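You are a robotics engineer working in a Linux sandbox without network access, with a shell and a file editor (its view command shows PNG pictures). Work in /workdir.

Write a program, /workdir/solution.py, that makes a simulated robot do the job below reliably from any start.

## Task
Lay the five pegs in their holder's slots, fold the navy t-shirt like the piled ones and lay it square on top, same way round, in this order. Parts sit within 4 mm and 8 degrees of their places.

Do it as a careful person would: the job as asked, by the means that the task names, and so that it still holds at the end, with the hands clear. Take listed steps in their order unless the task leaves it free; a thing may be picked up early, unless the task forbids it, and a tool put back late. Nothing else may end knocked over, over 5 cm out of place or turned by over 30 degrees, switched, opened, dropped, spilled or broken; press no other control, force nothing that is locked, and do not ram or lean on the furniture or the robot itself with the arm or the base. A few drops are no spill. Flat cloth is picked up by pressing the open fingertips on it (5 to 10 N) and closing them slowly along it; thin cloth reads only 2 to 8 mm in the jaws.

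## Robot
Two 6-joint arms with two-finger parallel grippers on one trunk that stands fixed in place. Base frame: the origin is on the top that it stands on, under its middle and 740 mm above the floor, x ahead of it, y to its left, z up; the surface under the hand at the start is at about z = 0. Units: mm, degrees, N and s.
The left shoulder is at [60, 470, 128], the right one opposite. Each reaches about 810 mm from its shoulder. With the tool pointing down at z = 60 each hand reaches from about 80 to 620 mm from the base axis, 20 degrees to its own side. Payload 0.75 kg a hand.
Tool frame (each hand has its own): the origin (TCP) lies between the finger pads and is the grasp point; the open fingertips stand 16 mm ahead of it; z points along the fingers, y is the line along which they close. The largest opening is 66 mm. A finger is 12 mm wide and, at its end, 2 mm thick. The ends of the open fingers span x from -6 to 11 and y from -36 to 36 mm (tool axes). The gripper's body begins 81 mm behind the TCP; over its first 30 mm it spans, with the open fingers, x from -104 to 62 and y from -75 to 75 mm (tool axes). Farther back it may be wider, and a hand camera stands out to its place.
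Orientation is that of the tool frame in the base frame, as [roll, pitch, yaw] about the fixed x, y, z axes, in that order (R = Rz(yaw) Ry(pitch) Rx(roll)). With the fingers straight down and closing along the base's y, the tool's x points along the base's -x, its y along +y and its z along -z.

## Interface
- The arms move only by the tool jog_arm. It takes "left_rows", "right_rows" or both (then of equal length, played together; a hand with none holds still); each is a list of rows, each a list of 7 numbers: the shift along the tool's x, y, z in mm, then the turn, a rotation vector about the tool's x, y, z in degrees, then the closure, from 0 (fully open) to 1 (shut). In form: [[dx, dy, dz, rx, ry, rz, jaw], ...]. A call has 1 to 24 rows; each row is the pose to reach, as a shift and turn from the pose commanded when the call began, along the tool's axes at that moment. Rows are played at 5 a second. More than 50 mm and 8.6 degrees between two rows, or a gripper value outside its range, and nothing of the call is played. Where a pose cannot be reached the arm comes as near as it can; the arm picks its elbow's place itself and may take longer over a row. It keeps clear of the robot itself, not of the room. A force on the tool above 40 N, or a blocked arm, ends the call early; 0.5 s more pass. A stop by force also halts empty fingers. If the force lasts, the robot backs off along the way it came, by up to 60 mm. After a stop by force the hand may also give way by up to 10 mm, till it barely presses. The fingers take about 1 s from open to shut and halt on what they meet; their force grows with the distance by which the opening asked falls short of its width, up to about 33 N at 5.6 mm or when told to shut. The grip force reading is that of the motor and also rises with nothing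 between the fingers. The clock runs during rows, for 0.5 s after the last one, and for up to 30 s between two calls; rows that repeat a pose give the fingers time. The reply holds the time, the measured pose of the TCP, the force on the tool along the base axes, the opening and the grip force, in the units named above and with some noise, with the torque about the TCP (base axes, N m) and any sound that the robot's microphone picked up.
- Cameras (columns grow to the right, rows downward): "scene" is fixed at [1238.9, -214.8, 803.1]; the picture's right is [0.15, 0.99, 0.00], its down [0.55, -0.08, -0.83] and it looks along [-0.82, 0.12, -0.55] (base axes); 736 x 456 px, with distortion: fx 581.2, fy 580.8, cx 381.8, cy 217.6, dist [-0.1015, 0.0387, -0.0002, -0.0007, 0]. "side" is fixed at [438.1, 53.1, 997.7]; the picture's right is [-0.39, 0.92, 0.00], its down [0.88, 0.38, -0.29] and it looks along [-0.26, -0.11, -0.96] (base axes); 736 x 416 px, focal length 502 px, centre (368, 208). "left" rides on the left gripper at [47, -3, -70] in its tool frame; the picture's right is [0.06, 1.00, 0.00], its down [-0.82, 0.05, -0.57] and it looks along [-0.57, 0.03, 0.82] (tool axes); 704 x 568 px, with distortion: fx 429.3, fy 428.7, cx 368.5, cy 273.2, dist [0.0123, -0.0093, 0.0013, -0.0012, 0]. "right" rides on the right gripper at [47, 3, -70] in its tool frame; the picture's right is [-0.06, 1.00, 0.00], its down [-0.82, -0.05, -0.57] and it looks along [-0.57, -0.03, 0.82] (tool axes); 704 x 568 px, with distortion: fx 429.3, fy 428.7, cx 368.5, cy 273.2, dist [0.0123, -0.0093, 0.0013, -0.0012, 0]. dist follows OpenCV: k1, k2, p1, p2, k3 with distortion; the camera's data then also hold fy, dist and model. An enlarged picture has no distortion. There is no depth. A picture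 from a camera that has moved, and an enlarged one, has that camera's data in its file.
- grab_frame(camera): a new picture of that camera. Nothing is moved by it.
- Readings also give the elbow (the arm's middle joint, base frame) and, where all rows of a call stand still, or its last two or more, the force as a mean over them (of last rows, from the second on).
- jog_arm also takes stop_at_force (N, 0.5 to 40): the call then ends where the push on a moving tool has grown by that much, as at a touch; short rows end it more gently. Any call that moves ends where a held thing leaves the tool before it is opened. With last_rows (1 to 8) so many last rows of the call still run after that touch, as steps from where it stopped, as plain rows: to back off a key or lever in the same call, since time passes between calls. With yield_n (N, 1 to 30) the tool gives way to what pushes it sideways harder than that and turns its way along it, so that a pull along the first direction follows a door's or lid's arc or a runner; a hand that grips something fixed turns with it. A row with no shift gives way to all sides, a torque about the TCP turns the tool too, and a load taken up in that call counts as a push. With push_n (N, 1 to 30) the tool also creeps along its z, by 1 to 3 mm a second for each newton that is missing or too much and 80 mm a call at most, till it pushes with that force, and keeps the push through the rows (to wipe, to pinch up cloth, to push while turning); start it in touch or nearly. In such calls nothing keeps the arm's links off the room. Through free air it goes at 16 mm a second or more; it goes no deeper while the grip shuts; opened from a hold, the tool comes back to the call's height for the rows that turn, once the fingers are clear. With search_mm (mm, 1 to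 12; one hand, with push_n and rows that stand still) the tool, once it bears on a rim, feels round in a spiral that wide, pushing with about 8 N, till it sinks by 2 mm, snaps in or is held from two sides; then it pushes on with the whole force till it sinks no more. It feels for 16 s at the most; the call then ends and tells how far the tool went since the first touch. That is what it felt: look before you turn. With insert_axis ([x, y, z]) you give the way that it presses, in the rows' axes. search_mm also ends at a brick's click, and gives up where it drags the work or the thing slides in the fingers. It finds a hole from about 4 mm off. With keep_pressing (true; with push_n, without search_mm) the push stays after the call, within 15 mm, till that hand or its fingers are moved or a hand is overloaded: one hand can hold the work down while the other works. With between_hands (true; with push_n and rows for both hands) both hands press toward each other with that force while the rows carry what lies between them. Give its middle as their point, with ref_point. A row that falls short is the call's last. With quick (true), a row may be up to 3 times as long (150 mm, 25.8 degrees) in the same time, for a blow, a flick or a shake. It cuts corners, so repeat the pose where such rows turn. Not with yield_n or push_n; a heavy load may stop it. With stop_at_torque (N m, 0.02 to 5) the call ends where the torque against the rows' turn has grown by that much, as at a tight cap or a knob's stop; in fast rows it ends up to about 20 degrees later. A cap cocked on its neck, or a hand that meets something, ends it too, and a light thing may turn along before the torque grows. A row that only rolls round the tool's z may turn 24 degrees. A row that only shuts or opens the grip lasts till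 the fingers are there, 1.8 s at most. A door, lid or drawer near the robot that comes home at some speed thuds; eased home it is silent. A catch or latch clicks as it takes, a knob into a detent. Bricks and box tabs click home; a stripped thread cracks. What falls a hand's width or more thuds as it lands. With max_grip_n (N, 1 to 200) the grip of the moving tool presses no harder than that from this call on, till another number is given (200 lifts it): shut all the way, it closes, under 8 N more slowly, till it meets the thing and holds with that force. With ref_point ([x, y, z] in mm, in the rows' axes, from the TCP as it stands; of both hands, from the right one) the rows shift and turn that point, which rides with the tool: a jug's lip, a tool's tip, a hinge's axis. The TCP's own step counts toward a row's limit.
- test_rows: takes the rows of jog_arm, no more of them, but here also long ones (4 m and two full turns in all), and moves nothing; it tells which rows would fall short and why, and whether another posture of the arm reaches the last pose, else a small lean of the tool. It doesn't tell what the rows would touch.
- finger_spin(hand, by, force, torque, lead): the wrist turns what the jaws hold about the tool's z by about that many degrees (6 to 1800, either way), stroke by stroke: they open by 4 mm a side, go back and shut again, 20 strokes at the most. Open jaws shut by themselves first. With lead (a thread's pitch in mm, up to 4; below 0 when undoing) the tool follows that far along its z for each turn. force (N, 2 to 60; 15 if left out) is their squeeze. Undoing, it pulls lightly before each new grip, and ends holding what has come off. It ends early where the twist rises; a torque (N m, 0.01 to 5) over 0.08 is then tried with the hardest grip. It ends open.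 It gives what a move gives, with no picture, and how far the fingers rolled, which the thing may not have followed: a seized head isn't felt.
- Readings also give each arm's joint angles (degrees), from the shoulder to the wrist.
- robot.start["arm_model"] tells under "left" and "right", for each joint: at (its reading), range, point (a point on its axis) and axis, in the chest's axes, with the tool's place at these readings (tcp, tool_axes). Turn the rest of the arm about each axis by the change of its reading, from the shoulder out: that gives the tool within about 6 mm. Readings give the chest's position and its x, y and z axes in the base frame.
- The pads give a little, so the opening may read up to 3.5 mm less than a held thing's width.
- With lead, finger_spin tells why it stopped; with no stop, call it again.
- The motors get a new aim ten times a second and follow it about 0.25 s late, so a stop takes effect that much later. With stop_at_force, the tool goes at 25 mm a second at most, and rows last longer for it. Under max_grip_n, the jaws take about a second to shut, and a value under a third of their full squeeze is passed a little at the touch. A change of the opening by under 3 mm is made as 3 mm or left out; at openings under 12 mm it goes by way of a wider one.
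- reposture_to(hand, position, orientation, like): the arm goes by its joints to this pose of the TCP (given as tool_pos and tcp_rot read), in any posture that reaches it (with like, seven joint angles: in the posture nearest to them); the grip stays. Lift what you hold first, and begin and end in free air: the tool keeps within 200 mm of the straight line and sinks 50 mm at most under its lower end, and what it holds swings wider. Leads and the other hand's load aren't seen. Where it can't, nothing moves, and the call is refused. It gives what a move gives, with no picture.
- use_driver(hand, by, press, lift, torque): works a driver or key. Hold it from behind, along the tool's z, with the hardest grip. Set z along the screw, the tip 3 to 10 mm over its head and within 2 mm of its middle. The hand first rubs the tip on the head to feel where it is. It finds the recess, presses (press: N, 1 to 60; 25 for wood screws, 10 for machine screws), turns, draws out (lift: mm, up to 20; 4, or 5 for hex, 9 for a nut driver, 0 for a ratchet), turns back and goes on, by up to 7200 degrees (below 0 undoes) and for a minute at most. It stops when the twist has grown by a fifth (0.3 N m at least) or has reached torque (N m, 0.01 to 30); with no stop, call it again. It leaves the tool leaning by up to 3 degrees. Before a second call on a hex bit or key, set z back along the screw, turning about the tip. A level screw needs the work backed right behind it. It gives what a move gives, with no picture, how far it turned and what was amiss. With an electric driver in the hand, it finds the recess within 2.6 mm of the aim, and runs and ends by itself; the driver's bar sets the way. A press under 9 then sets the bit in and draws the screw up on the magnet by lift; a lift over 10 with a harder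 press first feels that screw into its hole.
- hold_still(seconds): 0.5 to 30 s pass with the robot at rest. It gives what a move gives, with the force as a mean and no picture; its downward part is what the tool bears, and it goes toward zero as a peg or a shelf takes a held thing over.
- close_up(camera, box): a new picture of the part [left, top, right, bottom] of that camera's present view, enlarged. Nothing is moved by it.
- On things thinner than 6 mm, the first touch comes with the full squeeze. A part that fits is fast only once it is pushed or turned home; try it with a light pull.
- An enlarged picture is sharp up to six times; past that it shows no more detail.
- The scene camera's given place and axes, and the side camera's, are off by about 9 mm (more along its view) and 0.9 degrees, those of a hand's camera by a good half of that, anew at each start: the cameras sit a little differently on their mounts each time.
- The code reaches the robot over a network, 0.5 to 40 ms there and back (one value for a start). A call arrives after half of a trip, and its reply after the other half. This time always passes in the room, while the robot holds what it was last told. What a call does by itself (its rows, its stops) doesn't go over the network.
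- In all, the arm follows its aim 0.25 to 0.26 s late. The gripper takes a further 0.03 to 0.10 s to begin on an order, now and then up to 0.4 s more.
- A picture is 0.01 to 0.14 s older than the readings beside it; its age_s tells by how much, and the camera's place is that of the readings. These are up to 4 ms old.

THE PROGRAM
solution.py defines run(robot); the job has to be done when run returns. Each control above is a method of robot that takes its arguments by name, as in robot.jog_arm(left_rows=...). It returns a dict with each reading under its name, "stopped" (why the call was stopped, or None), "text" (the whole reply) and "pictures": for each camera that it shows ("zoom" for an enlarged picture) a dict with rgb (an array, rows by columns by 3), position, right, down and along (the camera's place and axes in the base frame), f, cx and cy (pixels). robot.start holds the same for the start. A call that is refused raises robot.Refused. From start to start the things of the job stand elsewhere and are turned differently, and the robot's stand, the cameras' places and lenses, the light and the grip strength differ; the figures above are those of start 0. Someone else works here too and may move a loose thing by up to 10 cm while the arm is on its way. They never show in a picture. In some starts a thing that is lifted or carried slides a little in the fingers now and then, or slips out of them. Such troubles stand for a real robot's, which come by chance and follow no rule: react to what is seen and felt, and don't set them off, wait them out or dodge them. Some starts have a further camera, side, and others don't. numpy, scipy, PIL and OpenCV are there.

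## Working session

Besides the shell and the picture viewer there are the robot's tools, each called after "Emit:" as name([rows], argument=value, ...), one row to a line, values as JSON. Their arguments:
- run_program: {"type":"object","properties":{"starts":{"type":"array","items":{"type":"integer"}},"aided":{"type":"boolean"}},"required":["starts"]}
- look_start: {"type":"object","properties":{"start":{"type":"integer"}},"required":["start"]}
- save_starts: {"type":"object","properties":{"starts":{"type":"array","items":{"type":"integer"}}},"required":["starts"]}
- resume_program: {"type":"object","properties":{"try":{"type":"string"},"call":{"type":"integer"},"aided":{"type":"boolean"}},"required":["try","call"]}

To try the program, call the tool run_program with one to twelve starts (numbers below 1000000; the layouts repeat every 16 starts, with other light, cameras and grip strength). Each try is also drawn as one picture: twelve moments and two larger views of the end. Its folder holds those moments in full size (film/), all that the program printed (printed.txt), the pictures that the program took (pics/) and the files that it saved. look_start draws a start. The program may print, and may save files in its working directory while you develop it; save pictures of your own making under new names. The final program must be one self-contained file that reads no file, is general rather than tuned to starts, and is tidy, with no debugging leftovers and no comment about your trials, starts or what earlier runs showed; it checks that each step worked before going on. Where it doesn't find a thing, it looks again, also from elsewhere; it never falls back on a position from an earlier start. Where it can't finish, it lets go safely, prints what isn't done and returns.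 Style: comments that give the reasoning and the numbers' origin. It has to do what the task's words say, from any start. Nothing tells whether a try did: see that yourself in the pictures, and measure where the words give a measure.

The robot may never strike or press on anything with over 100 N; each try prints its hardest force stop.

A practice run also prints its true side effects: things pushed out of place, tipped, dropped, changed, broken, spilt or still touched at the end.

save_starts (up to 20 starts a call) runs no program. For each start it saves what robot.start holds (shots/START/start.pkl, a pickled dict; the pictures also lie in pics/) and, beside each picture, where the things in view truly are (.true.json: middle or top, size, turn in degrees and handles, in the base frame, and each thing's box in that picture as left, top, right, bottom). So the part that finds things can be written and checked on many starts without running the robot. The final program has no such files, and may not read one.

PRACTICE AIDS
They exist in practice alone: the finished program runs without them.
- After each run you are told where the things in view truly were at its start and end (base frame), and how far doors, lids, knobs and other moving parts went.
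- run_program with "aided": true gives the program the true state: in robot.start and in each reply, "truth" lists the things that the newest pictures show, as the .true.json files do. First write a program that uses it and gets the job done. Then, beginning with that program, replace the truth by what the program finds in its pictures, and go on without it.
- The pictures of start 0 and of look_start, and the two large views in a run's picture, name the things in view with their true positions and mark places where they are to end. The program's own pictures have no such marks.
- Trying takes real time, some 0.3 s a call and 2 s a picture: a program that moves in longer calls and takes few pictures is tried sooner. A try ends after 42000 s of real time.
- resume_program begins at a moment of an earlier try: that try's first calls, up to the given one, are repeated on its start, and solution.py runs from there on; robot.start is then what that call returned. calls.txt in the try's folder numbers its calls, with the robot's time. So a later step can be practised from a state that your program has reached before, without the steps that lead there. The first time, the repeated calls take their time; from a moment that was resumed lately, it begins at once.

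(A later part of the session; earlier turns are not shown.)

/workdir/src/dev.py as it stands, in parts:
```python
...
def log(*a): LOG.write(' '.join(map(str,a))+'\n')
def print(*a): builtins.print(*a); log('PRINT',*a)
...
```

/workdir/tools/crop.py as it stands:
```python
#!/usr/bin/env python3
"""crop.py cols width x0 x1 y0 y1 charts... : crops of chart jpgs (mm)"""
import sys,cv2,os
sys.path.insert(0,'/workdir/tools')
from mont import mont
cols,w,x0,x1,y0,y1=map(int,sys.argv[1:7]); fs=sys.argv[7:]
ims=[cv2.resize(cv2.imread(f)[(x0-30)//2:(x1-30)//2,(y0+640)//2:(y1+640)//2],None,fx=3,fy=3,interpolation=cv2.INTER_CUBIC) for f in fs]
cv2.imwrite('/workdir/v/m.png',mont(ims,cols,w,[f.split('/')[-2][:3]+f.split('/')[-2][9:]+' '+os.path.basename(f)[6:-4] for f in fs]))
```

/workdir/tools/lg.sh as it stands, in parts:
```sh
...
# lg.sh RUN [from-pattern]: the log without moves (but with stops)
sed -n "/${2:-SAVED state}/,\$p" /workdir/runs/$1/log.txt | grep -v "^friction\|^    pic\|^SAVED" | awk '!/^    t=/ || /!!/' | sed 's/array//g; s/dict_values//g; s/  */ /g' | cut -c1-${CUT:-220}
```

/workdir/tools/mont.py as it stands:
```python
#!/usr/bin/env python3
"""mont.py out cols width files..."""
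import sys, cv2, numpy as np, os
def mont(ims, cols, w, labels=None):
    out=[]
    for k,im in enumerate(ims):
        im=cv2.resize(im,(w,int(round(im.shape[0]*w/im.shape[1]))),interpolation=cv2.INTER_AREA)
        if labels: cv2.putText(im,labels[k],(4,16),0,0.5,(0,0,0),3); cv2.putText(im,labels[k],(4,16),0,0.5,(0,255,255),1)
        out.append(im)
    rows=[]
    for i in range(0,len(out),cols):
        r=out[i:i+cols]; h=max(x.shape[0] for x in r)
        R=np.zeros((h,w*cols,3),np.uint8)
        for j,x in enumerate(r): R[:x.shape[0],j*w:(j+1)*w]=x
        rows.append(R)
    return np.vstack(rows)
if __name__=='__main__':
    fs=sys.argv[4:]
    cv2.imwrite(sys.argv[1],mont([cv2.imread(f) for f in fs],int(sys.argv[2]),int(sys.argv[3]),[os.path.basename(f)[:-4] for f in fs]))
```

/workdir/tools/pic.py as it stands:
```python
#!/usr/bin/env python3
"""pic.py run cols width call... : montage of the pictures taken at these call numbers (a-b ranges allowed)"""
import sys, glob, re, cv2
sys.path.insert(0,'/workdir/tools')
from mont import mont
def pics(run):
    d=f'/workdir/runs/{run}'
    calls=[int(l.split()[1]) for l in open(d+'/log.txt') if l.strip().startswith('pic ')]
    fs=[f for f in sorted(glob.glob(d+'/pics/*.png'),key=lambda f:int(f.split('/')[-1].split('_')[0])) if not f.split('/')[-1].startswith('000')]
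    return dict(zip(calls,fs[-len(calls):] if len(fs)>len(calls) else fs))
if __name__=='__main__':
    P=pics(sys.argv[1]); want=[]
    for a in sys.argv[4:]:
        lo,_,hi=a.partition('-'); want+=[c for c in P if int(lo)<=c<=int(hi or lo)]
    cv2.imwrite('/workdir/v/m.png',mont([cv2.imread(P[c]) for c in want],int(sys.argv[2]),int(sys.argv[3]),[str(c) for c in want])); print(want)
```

View /workdir/v/m.png

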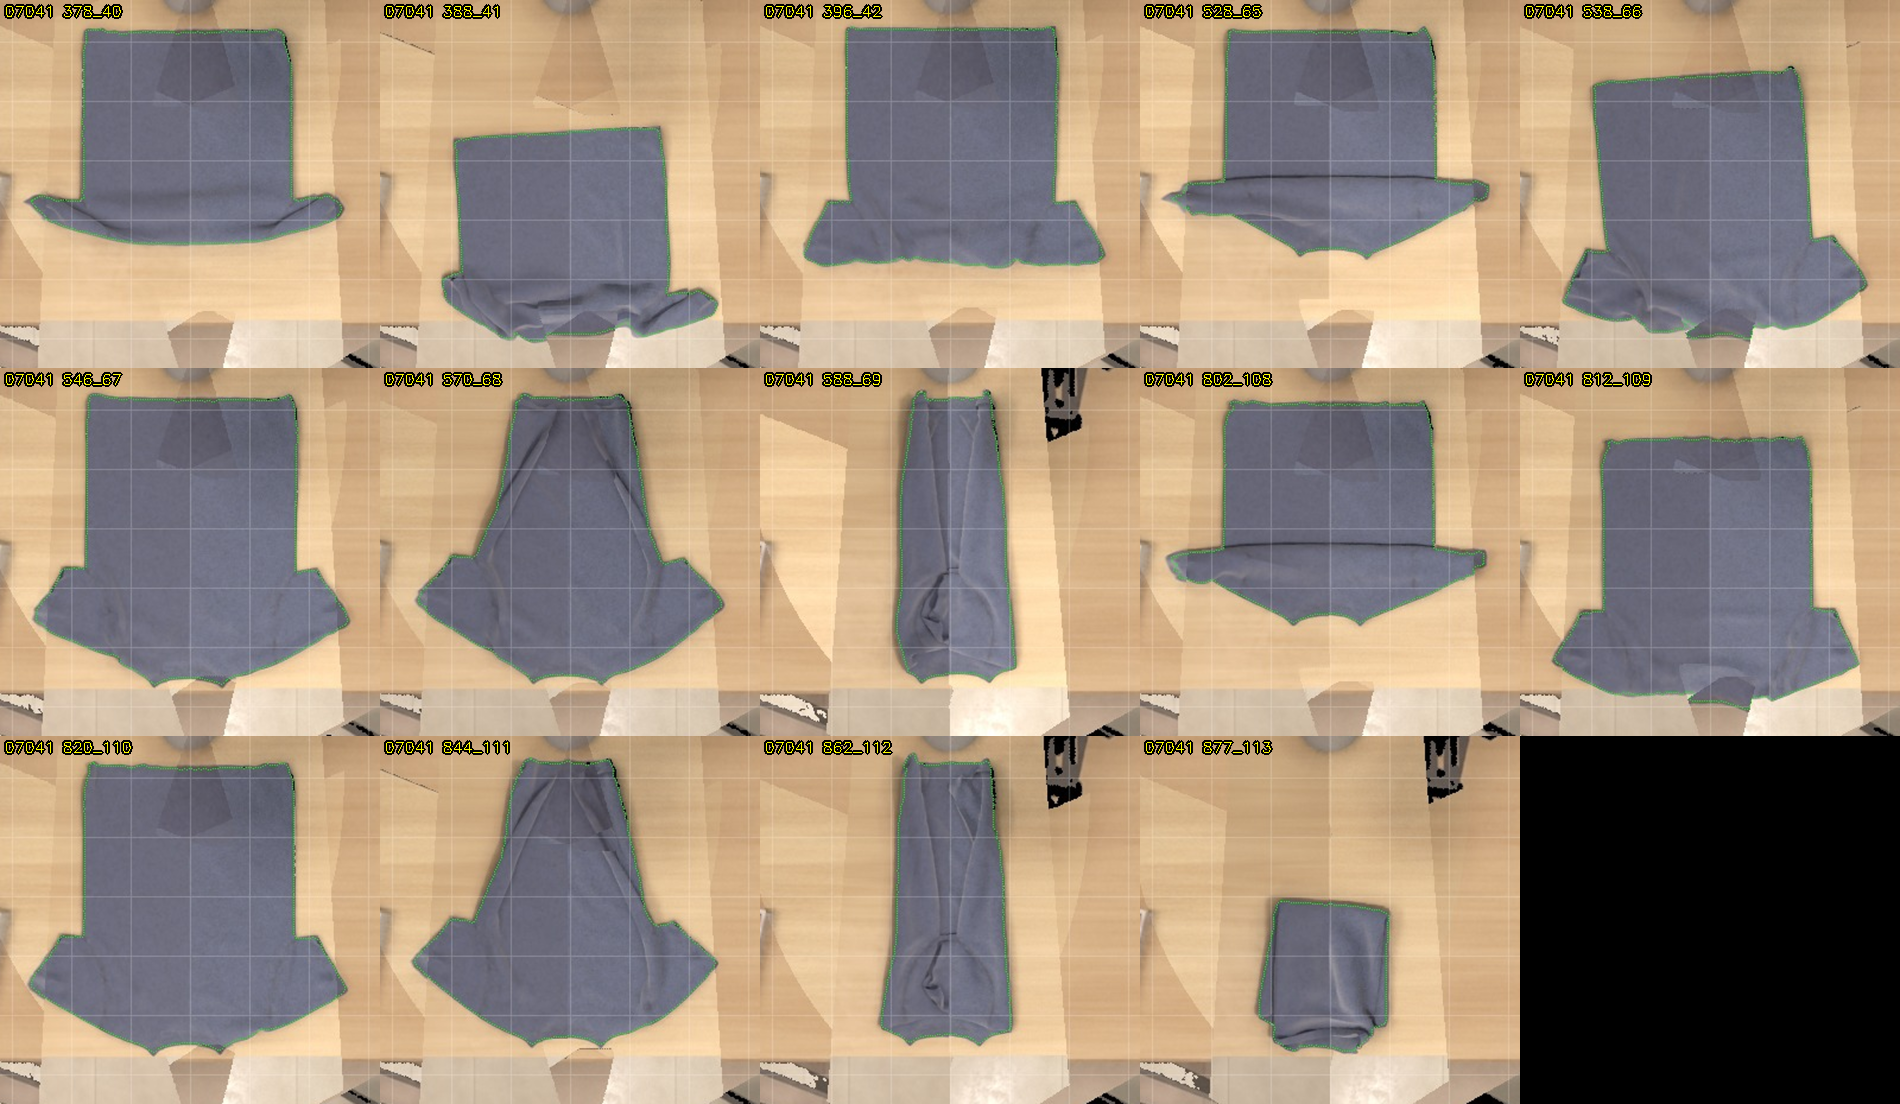

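```bash
cd /workdir && cat tools/attempts.py; for r in 064 065 066 068 069 070; do python3 tools/attempts.py $r | cut -c1-230; done
```

```text
import re,glob,sys,ast,numpy as np
for d in sys.argv[1:]:
  for f in sorted(glob.glob(f'/workdir/runs/{d}*/log.txt')):
    tips={}; row=[]; print('##',f.split('/')[-2])
    for l in open(f):
        m=re.search(r' (\w) tip=\[([^\]]*)\]',l)
        if m: tips[m[1]]=np.array(m[2].split(),float); continue
        T=re.search(r'TRUE (\[\[.*?\]\])',l); C=np.array(ast.literal_eval(T[1])) if T else None
        def near(h):
            if C is None: return ''
            d=np.linalg.norm(C-tips[h],axis=1); return '%s%d'%(['H1','H2','S2','S1'][d.argmin()]+':',d.min())
        if 'DONE room' in l: row=[]
        elif l.startswith('  pinch') and l.count("('")==1:
            m=re.search(r"\('(\w)\w+', ([\d.]+)",l); last=m[1]; row.append(f'{m[1]}{m[2]}')
        elif l.startswith('  length'): row.append('len%d'%float(l.split()[1])+(f'({near(last)} true {600-C[:,2].min()})' if C is not None else ''))
        elif l.startswith('  chord'): row.append('c%d'%float(l.split()[1]))
        elif l.startswith('HANG'):
            m=re.match(r'HANG (\d+) \[\s*([-\d.]+)',l); row.append(f"| w{m[1]} z{float(m[2]):.0f}"+(f"({near('l')} {near('r')})" if C is not None else ''))
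        elif l.startswith('  loose end'): row.append('x%d'%float(l.split()[2]))
        elif l.startswith('PRINT Shirt') or 'DONE spread' in l:
            if row: print('  ',' '.join(row),'=>',l.strip()[13:50] if 'PRINT' in l else 'OK')
            row=[]
## 064_start16
   r3.6 l6.3 c437 | w218 z157(H2:55 S1:30) x364 => the shirt hangs rolled up
   r4.8 l6.6 c441 | w161 z103(S2:33 H1:16) x446 r3.6 | w257 z46(S2:33 S1:14) | w309 z43(S2:33 S1:13) l4.5 | w179 z70(H2:14 S1:14) x474 l5.4 | w345 z58(S2:18 S1:13) r3.0 => OK
   l2.7 r1.5 r3.3 l2.7 => the shirt is not folded square
   r5.1 l4.5 c389 => the right hand cannot reach the shirt
   r3.3 l5.1 c419 | w152 z134(S1:168 H2:17) x386 => the shirt hangs rolled up
## 064_start17
## 064_start18
   r4.0 l5.8 c442 | w287 z175(H2:12 S1:24) l4.3 | w331 z46(S2:17 S1:23) l4.3 | w200 z82(H2:7 S1:23) x480 l4.0 | w329 z38(S2:20 S1:23) r5.4 | w251 z120(S2:20 H1:9) | w254 z111(S2:20 H1:9) x436 r4.0 | w337 z66(S2:20 S1:18) r0.0 r3.2
## 064_start19
   r2.1 l4.5 c433 | w278 z180(H2:11 S1:23) l3.8 | w329 z50(S2:5 S1:23) l5.2 | w241 z91(H2:13 S1:22) | w240 z83(H2:13 S1:22) x468 l4.5 | w331 z47(S2:16 S1:22) r6.6 | w227 z93(S2:15 H1:20) x462 r3.8 | w337 z75(S2:16 S1:19) => OK
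   l2.8 r2.8 r1.8 l3.5 => the shirt does not lie square on the 
   r4.5 => the left hand cannot reach [  86. -36
   r8.0 => the left hand cannot reach [  71. -36
   r7.0 => the left hand cannot reach [  92. -37
## 065_start17
## 065_start20
## 065_start21
## 065_start22
## 066_start23
   r3.6 len570(S1:22 true 531) l5.3 c440 | w339 z38(S2:14 S1:21) l3.3 | w213 z73(H2:24 S1:23) x476 l3.3 | w317 z32(S2:15 S1:23) r6.9 | w266 z95(S2:15 H1:5) | w260 z86(S2:16 H1:5) x454 r5.3 | w340 z62(S2:15 S1:14) r0.0 r0.0 => the 
   r4.0 len550(H1:7 true 520) l3.6 c456 | w195 z124(S2:57 H1:7) x436 r3.6 | w334 z68(S2:59 S1:9) l5.6 | w233 z69(H2:10 S1:10) | w233 z61(H2:10 S1:10) x480 l3.6 | w327 z50(S2:20 S1:10) r0.0 r2.3 => OK
   l2.3 r2.3 r2.3 l2.3 => the shirt does not lie square on the 
   l6.3 r5.0 len388(S1:88 true 378) l3.6 c262 len560(S2:24 true 477) r5.3 c428 | w209 z103(S2:24 H1:52) x440 r4.6 | w327 z57(S2:24 S1:17) l5.3 | w176 z76(H2:15 S1:18) x472 l3.6 | w335 z45(S2:17 S1:17) r0.0 r0.0 => the shirt's edge
   r5.0 len440(H1:24 true 446) l3.6 c393 len570(S2:86 true 520) r4.6 c451 | w133 z82(S2:90 H1:32) x458 r4.0 | w295 z34(S2:91 S1:8) l4.0 | w253 z122(H2:37 S1:7) | w255 z113(H2:36 S1:7) x428 l3.3 | w333 z48(S2:18 S1:7) => OK
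## 066_start24
   r3.4 len562(S1:30 true 512) l4.7 c422 | w153 z207(H2:8 S1:34) x356 => the shirt hangs rolled up
   r0.0 r0.0 r0.0 r0.0 r0.0 r0.0 r0.0 r0.0 r0.0 r0.0 r0.0 r0.8 r4.4 len526(H1:17 true 531) l3.1 c462 | w123 z78(S2:7 H1:23) x462 r4.9 | w285 z71(S2:8 S1:23) l3.9 | w122 z86(H2:20 S1:23) x460 l5.2 | w301 z73(S2:13 S1:23) r0.0 r0.0 
   r3.6 len570(H1:24 true 479) l3.1 c403 | w206 z96(S2:40 H1:28) x450 r3.9 | w367 z106(S2:39 S1:13) l5.7 | w203 z80(H2:9 S1:12) x476 l3.6 | w321 z64(S2:11 S1:11) => OK
   l2.3 r2.9 r2.6 l2.6 => the pile is not to be seen
   r5.2 len382(H1:141 true 384) => the pile is not to be seen
   r7.3 len356(H1:77 true 343) => the pile is not to be seen
   r9.1 len306(H1:32 true 316) => the pile is not to be seen
## 066_start25
   r0.3 r4.3 len570(S1:10 true 519) l5.0 c452 | w224 z128(H2:13 S1:11) x428 l3.7 | w341 z60(S2:17 S1:12) r5.5 | w204 z96(S2:18 H1:24) x464 r3.7 | w338 z70(S2:18 S1:19) => OK
## 066_start26
   r3.2 len330(H1:166 true 347) l6.4 c288 len536(S2:36 true 498) r5.1 c420 | w193 z107(S2:34 H1:44) x470 r4.5 | w331 z72(S2:34 S1:14) l2.9 | w210 z68(H2:14 S1:14) x478 l4.8 | w324 z44(S2:25 S1:14) => OK
## 068_start27
   r4.4 len570 l5.6 c414 | w115 z158 x350 => the shirt hangs rolled up
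   r3.6 len480 l4.0 c445 | w127 z95 x432 r3.6 | w343 z63 l4.0 | w154 z73 x472 l3.2 | w347 z56 => OK
## 068_start36
   r3.7 len570 l4.7 c393 len570 r5.6 c364 len570 l3.7 c423 | w171 z118 x456 r4.7 | w325 z71 l4.0 | w165 z64 x476 l5.0 | w341 z42 => OK
## 068_start37
   r3.5 len570 l6.5 c429 | w319 z78 l4.0 | w229 z76 x484 l4.5 | w326 z54 r4.5 | w183 z88 x468 r4.5 | w340 z58 => the shirt does not lie flat
   r3.8 len514 l3.2 c435 | w172 z88 x448 l5.5 | w317 z76 r4.8 | w200 z69 x482 r3.8 | w337 z59 => OK
## 068_start40
   r4.9 len528 l4.4 c433 | w325 z52 l3.8 | w229 z79 x482 l3.2 | w328 z53 r4.6 | w240 z88 | w239 z80 x472 r4.0 | w340 z54 => OK
## 069_start28
   r2.9 len394 l4.7 c290 len554 r4.0 c379 len570 l7.2 c405 | w113 z172 x348 => the shirt hangs rolled up
   r4.0 len512 l3.6 c468 | w208 z127 x460 r4.7 | w339 z62 l3.2 | w313 z186 l3.2 | w348 z42 l4.3 | w212 z31 x476 l4.7 | w339 z55 => the shirt does not lie flat
   r4.0 len550 l5.0 c398 | w315 z132 l5.0 | w87 z100 x402 => the shirt hangs rolled up
   l5.0 len570 r4.0 c462 | w205 z112 x462 l5.8 | w326 z64 r6.5 | w182 z84 x474 r3.6 | w336 z56 => OK
## 069_start31
   r2.7 len570 l5.1 c438 | w106 z158 x348 => the shirt hangs rolled up
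   r4.1 len514 l4.3 c430 | w150 z80 x464 r4.6 | w313 z57 l3.8 | w218 z94 x476 l3.2 | w311 z51 => OK
## 069_start32
   r1.8 len570 l3.5 c436 | w91 z160 x360 => the shirt hangs rolled up
   r2.1 len570 l3.8 c423 | w276 z95 l2.1 | w314 z144 l4.5 | w180 z148 x340 => the shirt hangs rolled up
   l5.9 len570 => a corner of the shirt cannot be picke
   r3.1 len570 l7.3 c418 | w141 z155 x358 => the shirt hangs rolled up
   l3.5 len570 r6.3 c405 | w211 z148 x440 r3.1 | w219 z190 x336 => the shirt hangs rolled up
   r3.1 len570 l3.5 c418 | w163 z141 x370 => the shirt hangs rolled up
## 069_start33
   r2.1 len342 l4.4 c304 len492 r7.1 c373 len440 l4.4 c393 len548 r5.2 c416 | w316 z52 l3.1 | w221 z96 x466 l5.9 | w327 z59 r3.1 | w205 z87 x478 r4.6 | w325 z66 => OK
## 069_start35
   r1.8 len422 l4.7 c313 len570 r4.9 c395 | w305 z182 l5.8 | w272 z188 l6.7 | w163 z162 x334 => the shirt hangs rolled up
   l3.8 len354 r5.2 c329 len570 l3.8 c401 | w173 z153 x416 => the shirt hangs rolled up
   r5.0 len570 l3.2 c437 | w193 z107 x454 r3.1 | w192 z226 x372 => the shirt hangs rolled up
   r4.0 len558 l3.4 c465 | w83 z126 x460 l3.4 | w354 z66 r4.3 | w226 z95 x470 r4.0 | w359 z64 => OK
## 069_start38
   r4.2 len548 l4.8 c408 | w241 z120 | w241 z111 x414 => the shirt hangs rolled up
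   l4.2 len570 r7.0 c410 | w159 z130 x378 => the shirt hangs rolled up
   r4.2 len502 l2.2 c429 | w204 z94 x460 l3.5 | w313 z68 r4.5 | w159 z84 x478 r3.8 | w327 z70 => the shirt does not lie flat
   r7.7 len526 l3.2 c400 | w139 z77 x470 l4.2 | w339 z81 r3.8 | w217 z84 x480 r3.8 | w338 z60 => OK
## 070_start41
   r1.9 len570 l3.2 c448 | w247 z208 | w254 z196 x396 => the shirt hangs rolled up
   l3.4 len570 r5.0 c415 | w102 z116 x358 => the shirt hangs rolled up
   l3.5 len448 r5.0 c442 | w129 z148 x410 => the shirt hangs rolled up
   l3.4 len570 r4.6 c416 | w312 z72 l3.0 | w210 z62 x470 l3.8 | w335 z66 r3.8 | w243 z79 | w235 z63 x478 r4.5 | w329 z42 => the shirt does not lie flat
   r3.8 len570 l6.7 c422 | w206 z137 x358 => the shirt hangs rolled up
   l4.2 len558 r4.5 c417 | w324 z84 l3.2 | w170 z100 x466 l4.8 | w319 z71 r3.0 | w236 z84 | w221 z62 x476 r5.0 | w327 z42 => OK
   l2.1 r3.0 r2.2 l3.5 => the shirt's sides are not folded stra
   r3.0 len430 l3.4 c369 len570 r2.9 c418 | w122 z71 x452 l3.5 | w238 z52 | w258 z32 x456 l3.4 | w224 z146 x416 => the shirt hangs rolled up
   l4.3 len500 r5.4 c441 | w137 z137 x372 => the shirt hangs rolled up
   l4.2 len570 r4.8 c423 | w337 z54 l5.8 | w129 z106 x476 l3.4 | w331 z40 r6.1 | w199 z67 x484 r3.8 | w318 z63 => OK
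   l3.0 r2.7 r3.4 l2.6 r3.4 => the shirt is not folded square
   r7.2 len564 l3.2 c425 | w279 z176 l4.5 | w253 z173 | w221 z170 x344 => the shirt hangs rolled up
## 070_start42
   r2.0 len570 l4.7 c449 | w331 z36 l6.2 | w233 z72 | w235 z70 x478 l4.7 | w327 z48 r4.3 | w258 z101 | w245 z92 x452 r4.3 | w342 z65 => OK
## 070_start45
   r3.9 len544 l6.6 c423 | w111 z158 x350 => the shirt hangs rolled up
   r4.1 len466 l3.6 c451 | w157 z108 x442 r4.2 | w276 z64 l4.4 | w224 z82 x472 l4.4 | w319 z72 => the shirt does not lie flat
   r6.1 len416 l4.8 c396 | w328 z86 l3.9 | w156 z64 x482 l4.4 | w326 z73 r3.7 | w219 z78 x482 r3.4 | w339 z69 => OK
## 070_start48
   r3.3 len346 l5.7 c292 len570 r4.4 c416 | w268 z109 | w269 z97 x462 r4.8 | w325 z58 l3.3 | w192 z79 x472 l3.5 | w332 z50 => OK
## 070_start50
   r2.3 len334 l4.3 c299 len506 r3.5 c361 len462 l4.6 c420 | w164 z192 x320 => the shirt hangs rolled up
   l5.2 len538 r4.3 c415 | w117 z133 x394 => the shirt hangs rolled up
   l4.3 len566 r3.2 c416 | w207 z174 x344 => the shirt hangs rolled up
   r2.3 len570 l4.1 c457 | w224 z111 x450 r4.1 | w323 z56 l4.3 | w235 z89 | w229 z82 x472 l4.6 | w337 z61 l4.9 => the shirt lies face up
   r6.4 len454 l3.2 c424 | w172 z86 x464 l5.2 | w332 z96 r3.8 | w188 z66 x484 r4.6 | w346 z58 => OK
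## 070_start55
   r1.8 len570 l3.1 c436 | w314 z31 l3.1 | w235 z82 | w244 z77 x474 l4.7 | w325 z32 r4.9 | w270 z99 | w265 z84 x452 r3.6 | w333 z57 => OK
```

```bash
cd /workdir && F=""; for R in runs/06[89]_* runs/070_*; do for c in $(awk '/^    pic/{last=$2} /^  cuffs dict/{f=1} /^CHECK/{if(f){print last; f=0}}' $R/log.txt); do F="$F $(ls $R/chart_${c}_*.jpg | tail -1)"; done; echo $R $(awk '/^  cuffs dict/{f=2} /^CHECK/{if(f){print $0; f--}} /^  held/{print}' $R/log.txt | sed 's/dict_values//; s/array//g; s/CHECK \[[^]]*\]//'); done; python3 tools/crop.py 9 190 50 600 -150 150 $F
```

```text
runs/068_start27 0.1 [ 2.9 4.9 8.8 15.3] held ([([-467.4, 61.9]), ([-469.4, -56.4])]) -0.5 [ 2.3 4.6 6.3 12.3] held ([([-213.1, 80.8]), ([-205.6, -74.8])]) 225.5960298104223 171.78422728423905
runs/068_start36 -0.4 [ 2.2 4.1 5.7 10.6] held ([([-465.8, 69. ]), ([-470.4, -64.3])]) -1.1 [ 3. 4.5 5.1 12.3] held ([([-213.2, 82.1]), ([-210.5, -81.6])]) 227.87584082651748 179.73451602448804
runs/068_start37 -1.6 [ 2.5 4.7 5.5 13. ] held ([([-467.6, 70.4]), ([-474.4, -69. ])]) -1.4 [ 3.7 11.2 13.3 20.9] held ([([-221.3, 82.7]), ([-209.7, -74.4])]) 234.17523852173653 173.5503996333493
runs/068_start40 1.4 [ 3.6 5.4 7.6 11.7] held ([([-468.1, 64.9]), ([-466.1, -65.2])]) 3.3 [ 2.2 4.7 6.8 12.2] held ([([-220.7, 75.3]), ([-214.4, -81.8])]) 232.53080922349912 173.25386772296477
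runs/069_start28 -0.3 [2.3 4. 4.8 6.4] held ([([-461.4, 75.1]), ([-455.5, -78.4])]) -0.1 [ 3.6 8.7 10.3 22. ] held ([([-214. , 82.5]), ([-211.6, -81.6])]) 230.61457441422272 180.08053543628517
runs/069_start31 -1.6 [ 3.7 6.7 8. 10.3] held ([([-458. , 80.1]), ([-457.9, -84.9])]) -2.7 [ 3.7 9.1 10.6 17.9] held ([([-218.4, 84.6]), ([-214. , -85.2])]) 233.20702076444977 185.89063559093762
runs/069_start32
runs/069_start33 1.5 [ 1.3 3.2 5.8 10.8] held ([([-472.1, 63.9]), ([-464.5, -68.3])]) 1.8 [ 2.4 3.6 4.9 12.7] held ([([-211.5, 78.6]), ([-211.4, -79.4])]) 228.48125454492651 174.09072242669646
runs/069_start35 -0.4 [ 1.9 3.7 4.5 10.5] held ([([-464.2, 66.9]), ([-469.7, -64.4])]) -0.8 [2.9 5.5 6.8 9.4] held ([([-217. , 81.8]), ([-211.2, -78.5])]) 230.81735248632103 176.38660040142182
runs/069_start38 -0.4 [ 2.4 4.2 5.3 10.7] held ([([-466.4, 67.7]), ([-471.7, -61.2])]) -1.4 [ 1.8 4.6 6.3 14.4] held ([([-212.1, 82.7]), ([-215.6, -78.2])]) 228.67792368827776 176.99110148701442
runs/070_start41 1.5 [ 6.8 10.2 14.1 23.9] -0.4 [1.4 4.5 6. 8.8] -1.2 [ 4.5 7.6 10.2 20.5] held ([([-433.5, 55.8]), ([-475.1, -68.1])]) -5.8 [ 3.3 7.9 15.3 21.5]
runs/070_start42 1.3 [ 5.6 8.2 10.7 16.4] held ([([-463.8, 63.8]), ([-467.6, -54. ])]) 4.1 [ 3. 6.8 8.4 12.8] held ([([-217.2, 82.7]), ([-210.1, -69.5])]) 229.53482153676876 168.30446555956286
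runs/070_start45 -1.1 [ 3.7 9. 11.6 21.6] held ([([-424.9, 58.2]), ([-465.8, -59.5])]) -5.1 [ 2.3 8.4 12.9 18.1] held ([([-215.8, 78.5]), ([-214.7, -78.6])]) 229.71177140347461 173.0311939528437
runs/070_start48 0.6 [ 4.1 6.2 7.5 10.7] held ([([-467. , 60.5]), ([-467.1, -66.4])]) 1.4 [ 2. 3.1 4.6 13.4] held ([([-206.8, 77.3]), ([-209.2, -79.4])]) 225.37579545033614 172.707830847772
runs/070_start50 -1.4 [ 3.3 5.4 6.2 10.2] held ([([-468.3, 67.7]), ([-467.1, -64. ])]) -1.4 [ 2.1 5.3 7.4 13.5] held ([([-216.5, 82. ]), ([-214.6, -76.1])]) 231.8901570940293 174.15705876364547
runs/070_start55 -2.9 [ 2.1 3.8 5.5 10.3] held ([([-464.4, 71.9]), ([-471.9, -67.7])]) -3.6 [ 2.2 4.5 5.5 14.1] held ([([-216.9, 78.8]), ([-210.5, -80.1])]) 231.33318592907852 175.01235770693495
```

View /workdir/v/m.png

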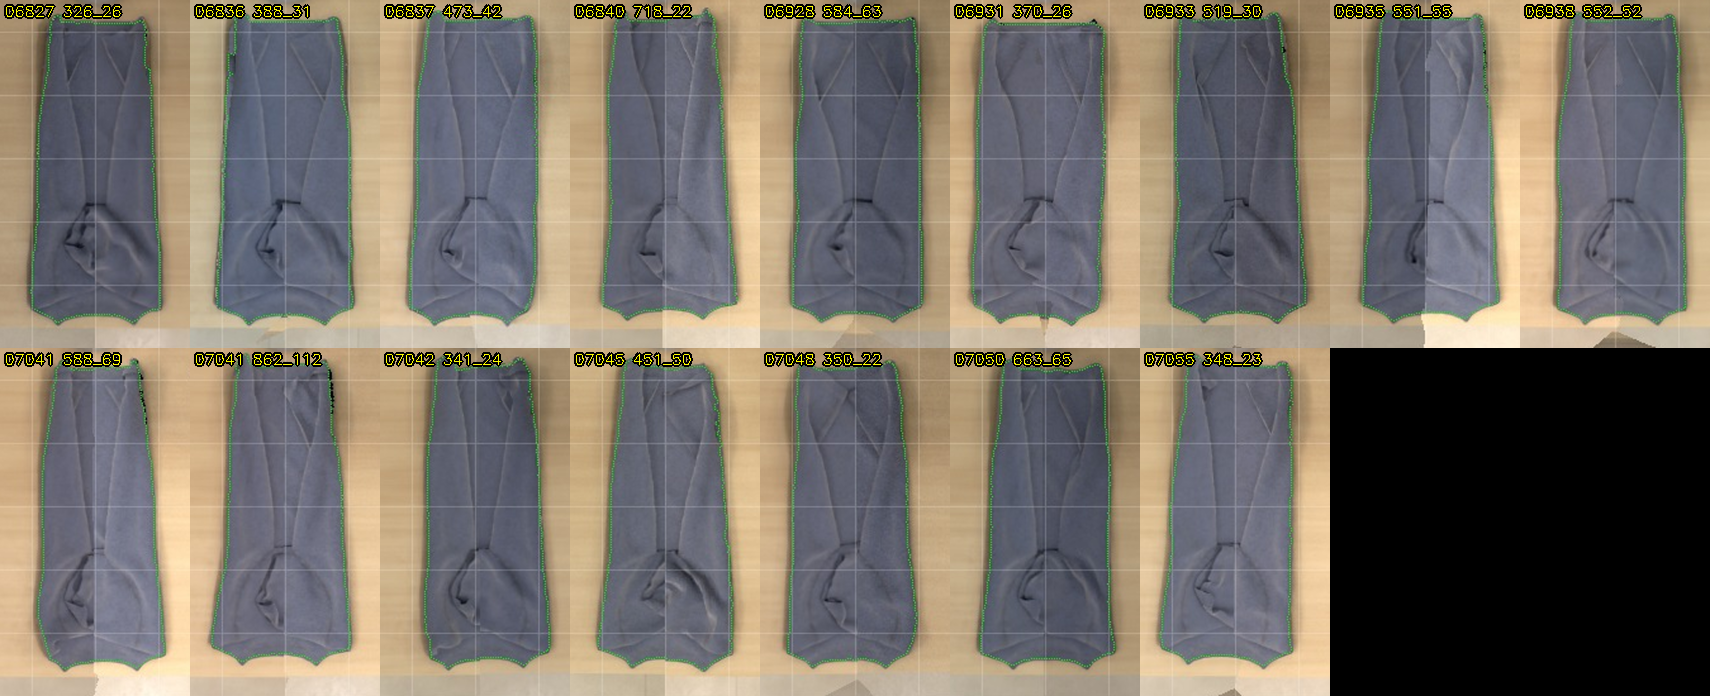

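```bash
cd /workdir && F=""; for R in runs/070_*; do c=$(awk '/^    pic/{last=$2} /^STACK/{print last}' $R/log.txt); [ -n "$c" ] && F="$F $(ls $R/chart_${c}_*.jpg | tail -1)"; echo $R; grep -v "^    " $R/log.txt | sed -n '/^STACK/,$p' | grep "^  pile\|STACK" | cut -c1-100;  done; for R in runs/070_*; do grep -q ^STACK $R/log.txt && F="$F $(ls $R/chart_*.jpg | tail -1)"; done; python3 tools/crop.py 5 380 120 600 130 800 $F; cp v/m.png v/m1.png; F=""; for R in runs/06[89]_* runs/070_*; do for c in $(awk '/^    pic/{last=$2} /^LAID/{a=last;b=""} /^DRAWN/{if(b=="")b=last} /not lie flat/{print a,b,last}' $R/log.txt); do F="$F $(ls $R/chart_${c}_*.jpg | tail -1)"; done; done; python3 tools/crop.py 6 300 30 650 -320 320 $F
```

```text
runs/070_start41
runs/070_start42
STACK [-8.1 -4.1  1.6  5.4] [9.7 9.4] 12.661847064580968   
  pile [326.6 282.7] -4.7 [2.  4.5 6.2]
  pile [317.5 284.3] -4.9 [2.  4.3 6. ]
  pile [323.2 338.5] -9.0 [2.8 4.8 7.8]
  pile [315.9 339.7] -7.7 [3.  5.7 8. ]
  pile [327.1 502.2] -3.8 [ 4.5  7.8 10.5]
  pile [322.5 558.5] 9.1 [3.7 7.1 9.6]
  pile [324.9 587.3] 6.4 [4.1 7.3 9.4]
  pile [328.9 628.5] 1.2 [2.3 4.6 6.4]
  pile [304.3 627.9] 7.2 [3.  5.6 7.5]
runs/070_start45
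STACK [ 15.  -13.6  11.7  -6.5] [-3.3  7.1] 8.149394933178627   
  pile [333.9 287.8] -7.6 [2.  3.5 6.1]
  pile [376. 283.] -2.9 [2.2 3.2 5.3]
  pile [373.3 338.7] 10.2 [2.1 3.6 5.9]
runs/070_start48
STACK [-6.3  0.2  9.4 -2.1] [15.7 -2.4] 7.228370340406727   
  pile [382.5 271.6] -16.5 [3.2 6.7 8.8]
  pile [395.3 321.9] -13.3 [3.4 6.6 8. ]
  pile [406.1 385.8] -8.5 [3.6 7.  8.5]
  pile [411.4 494.5] 1.3 [3.3 6.5 8.5]
runs/070_start50
STACK [-0.5 -6.2 11.3  3. ] [11.9  9.2] 10.153318723384487   
  pile [340.4 309.8] -14.7 [2.8 6.2 8.1]
  pile [341.9 471.7] 13.0 [ 4.   8.  11.5]
  pile [315.8 591.3] 8.9 [ 4.4  7.8 11.4]
  pile [302.7 589.4] 10.5 [ 4.4  8.3 11.7]
runs/070_start55
STACK [-13.7  -9.7   7.6  -1.9] [21.3  7.8] 9.734552173658955   
  pile [330.2 264.4] 1.6 [2.2 5.9 9.3]
  pile [355.  265.2] 1.2 [2.7 5.8 8.5]
  pile [386.8 540.6] -18.9 [2.5 6.1 9.5]
```

View /workdir/v/m1.png

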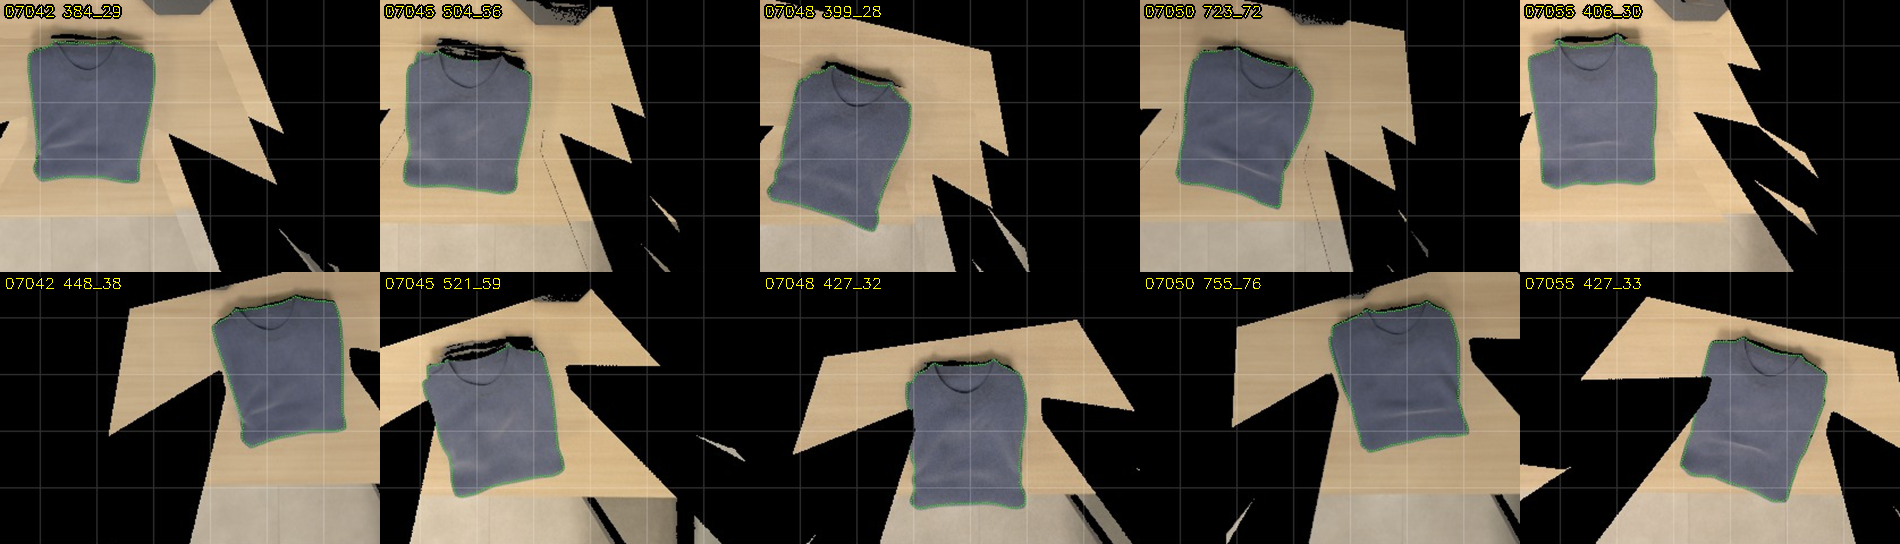

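View /workdir/v/m.png

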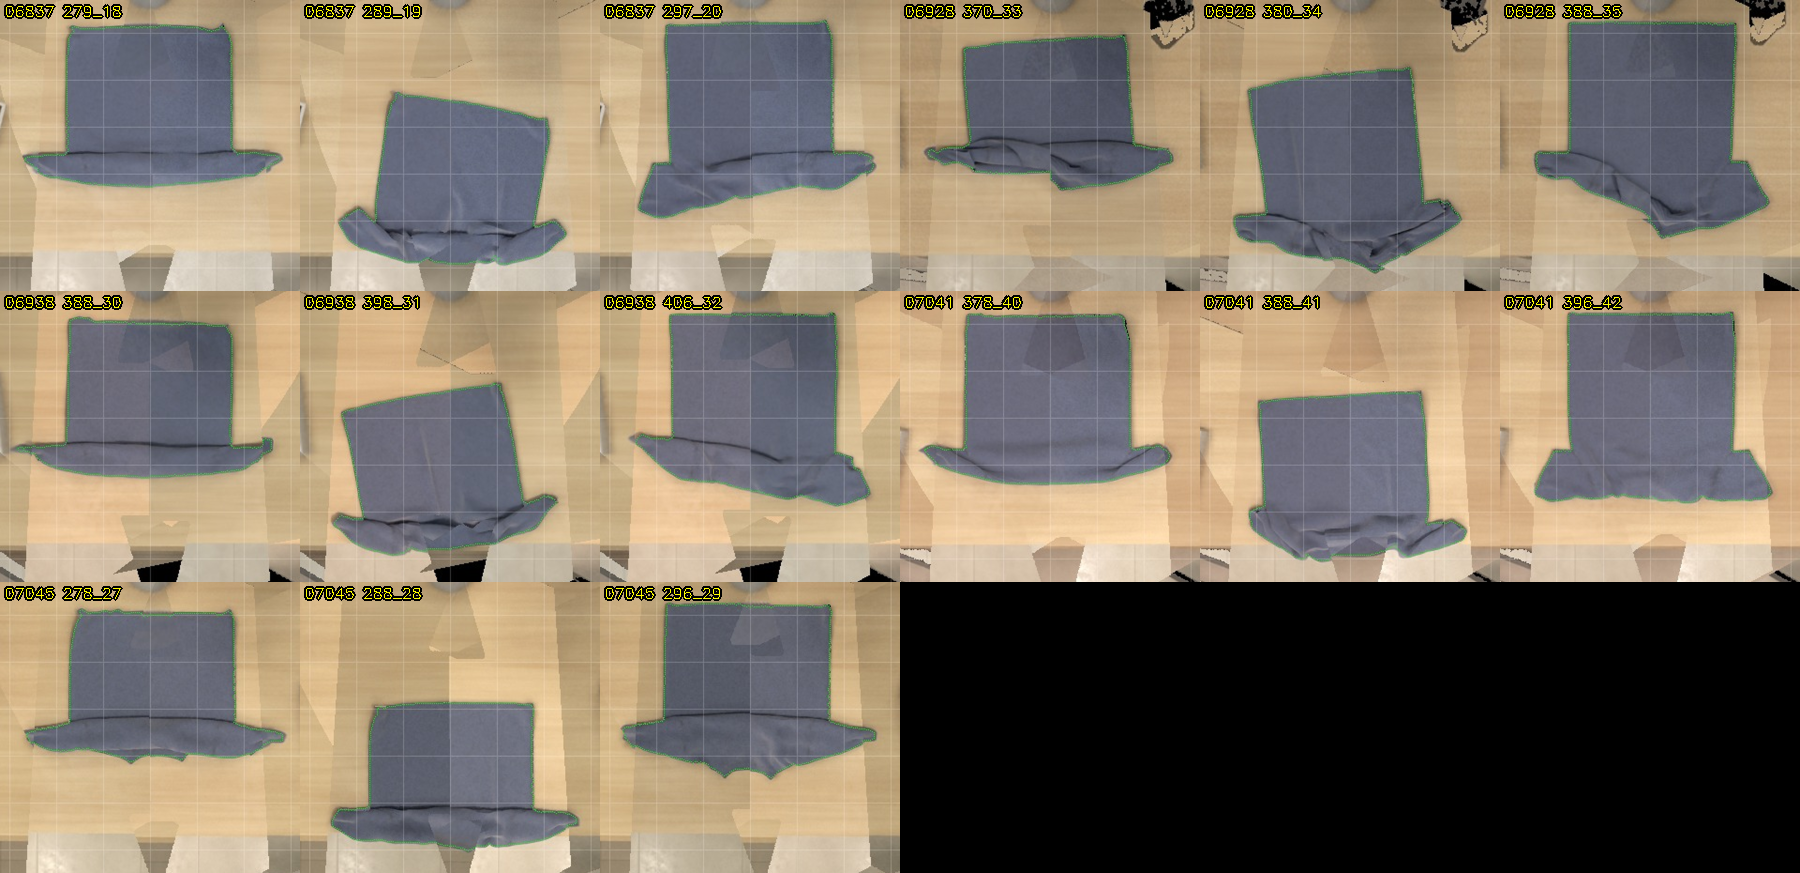

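```bash
cd /workdir && cat > tools/rolled.py <<'EOF'
import re,glob,sys,cv2,os,numpy as np
sys.path.insert(0,'/workdir/tools')
from mont import mont
from pic import pics
ims=[];names=[]
for d in sys.argv[1:]:
  for f in sorted(glob.glob(f'/workdir/runs/{d}*/log.txt')):
    run=f.split('/')[-2]; P=pics(run)
    for l in open(f):
        m=re.match(r'    pic (\d+)',l)
        if m: last=int(m[1])
        elif 'DONE room' in l: n=0
        elif l.startswith('  span'): n+=1
        elif l.startswith('HANG'): hang=last
        elif 'rolled up' in l and n==1:
            print(run,hang,last)
            for c,box in((hang,(40,330,250,620)),(last,(130,420,250,620))):
                im=cv2.imread(P[c])[box[0]:box[1],box[2]:box[3]]; ims.append((255*(im/255)**.6).astype('u1')); names.append(run[9:]+' '+str(c))
cv2.imwrite('/workdir/v/m.png',mont(ims[:18],6,320,names[:18]))
EOF
python3 tools/rolled.py 070
```

```text
070_start41 201 203
070_start41 238 240
070_start41 277 279
070_start41 429 431
070_start41 705 707
070_start45 193 195
070_start50 305 307
070_start50 342 344
070_start50 379 381
```

View /workdir/v/m.png

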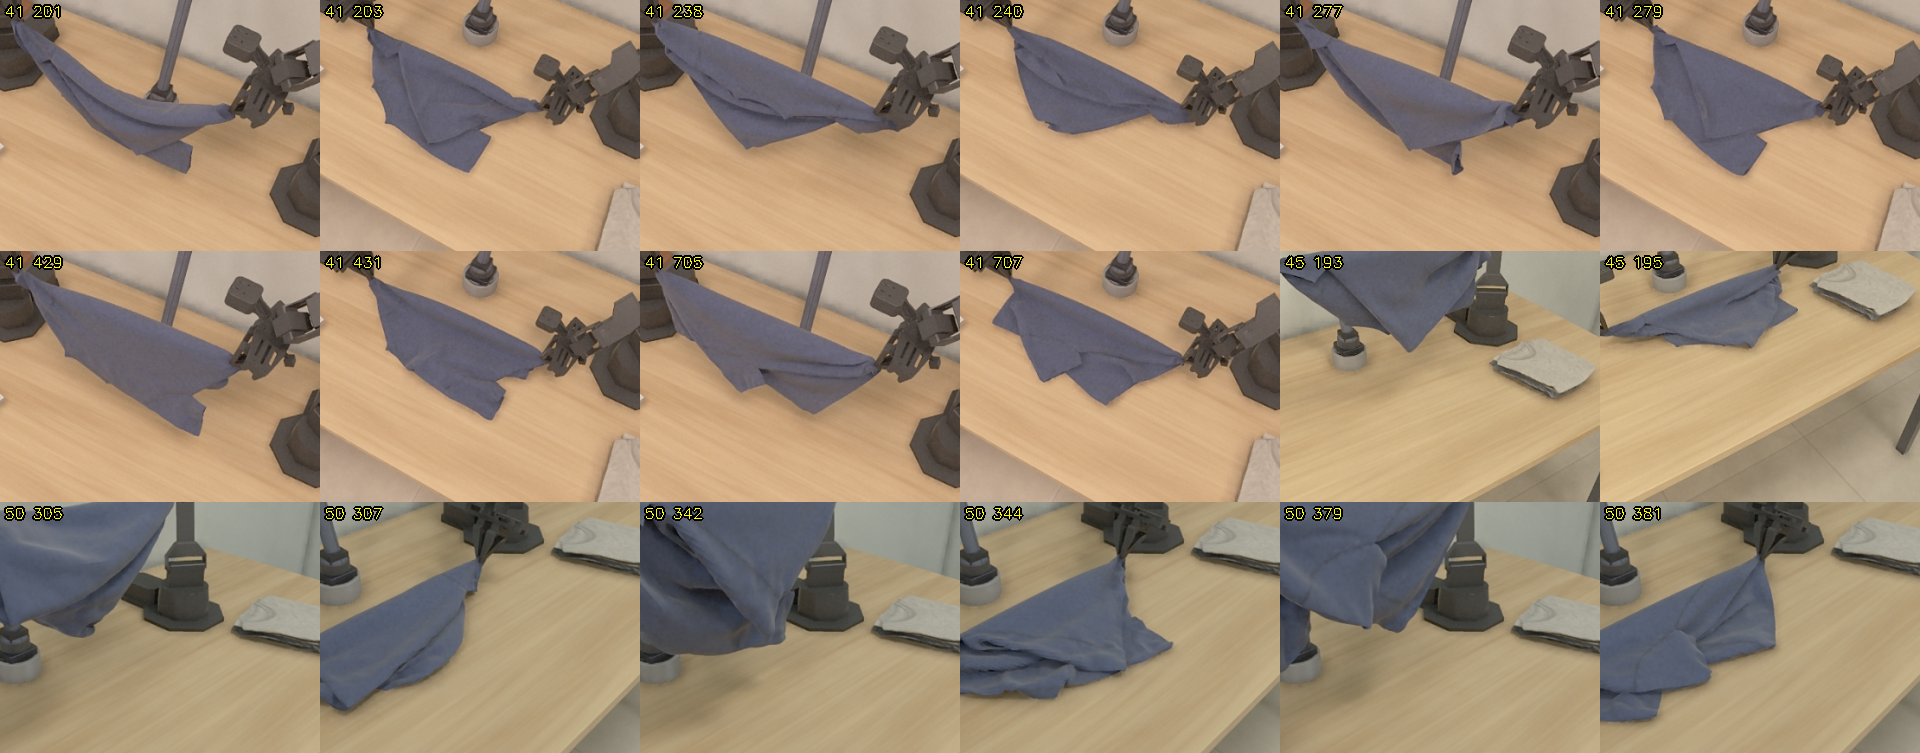

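```bash
cd /workdir && cat > tools/stacks.py <<'EOF'
import re,glob,sys,cv2,os,numpy as np
sys.path.insert(0,'/workdir/tools')
from mont import mont
from pic import pics
ims=[];names=[]
for d in sys.argv[1:]:
  for f in sorted(glob.glob(f'/workdir/runs/{d}*/log.txt')):
    run=f.split('/')[-2]; P=pics(run); Z=[c for c in P if 'zoom' in P[c]][-2:]
    if not Z: continue
    for l in open(f):
        m=re.match(r'    pic (\d+)',l)
        if m: last=int(m[1])
        elif 'DONE half' in l: half=last
    ch=cv2.imread(sorted(glob.glob(f'/workdir/runs/{run}/chart_{half:03d}_*.jpg'))[-1])[(300-30)//2:(620-30)//2,(-213+640)//2:(213+640)//2]
    ims.append(cv2.resize(ch,(480,360),interpolation=cv2.INTER_CUBIC)); names.append(run[9:])
    for c in Z:
        im=cv2.resize(cv2.imread(P[c]),(480,360),interpolation=cv2.INTER_AREA); ims.append((255*(im/255)**.7).astype('u1')); names.append(run[9:]+' '+str(c))
cv2.imwrite('/workdir/v/m.png',mont(ims,6,330,names))
EOF
python3 tools/stacks.py 070
```

```text
(no output)
```

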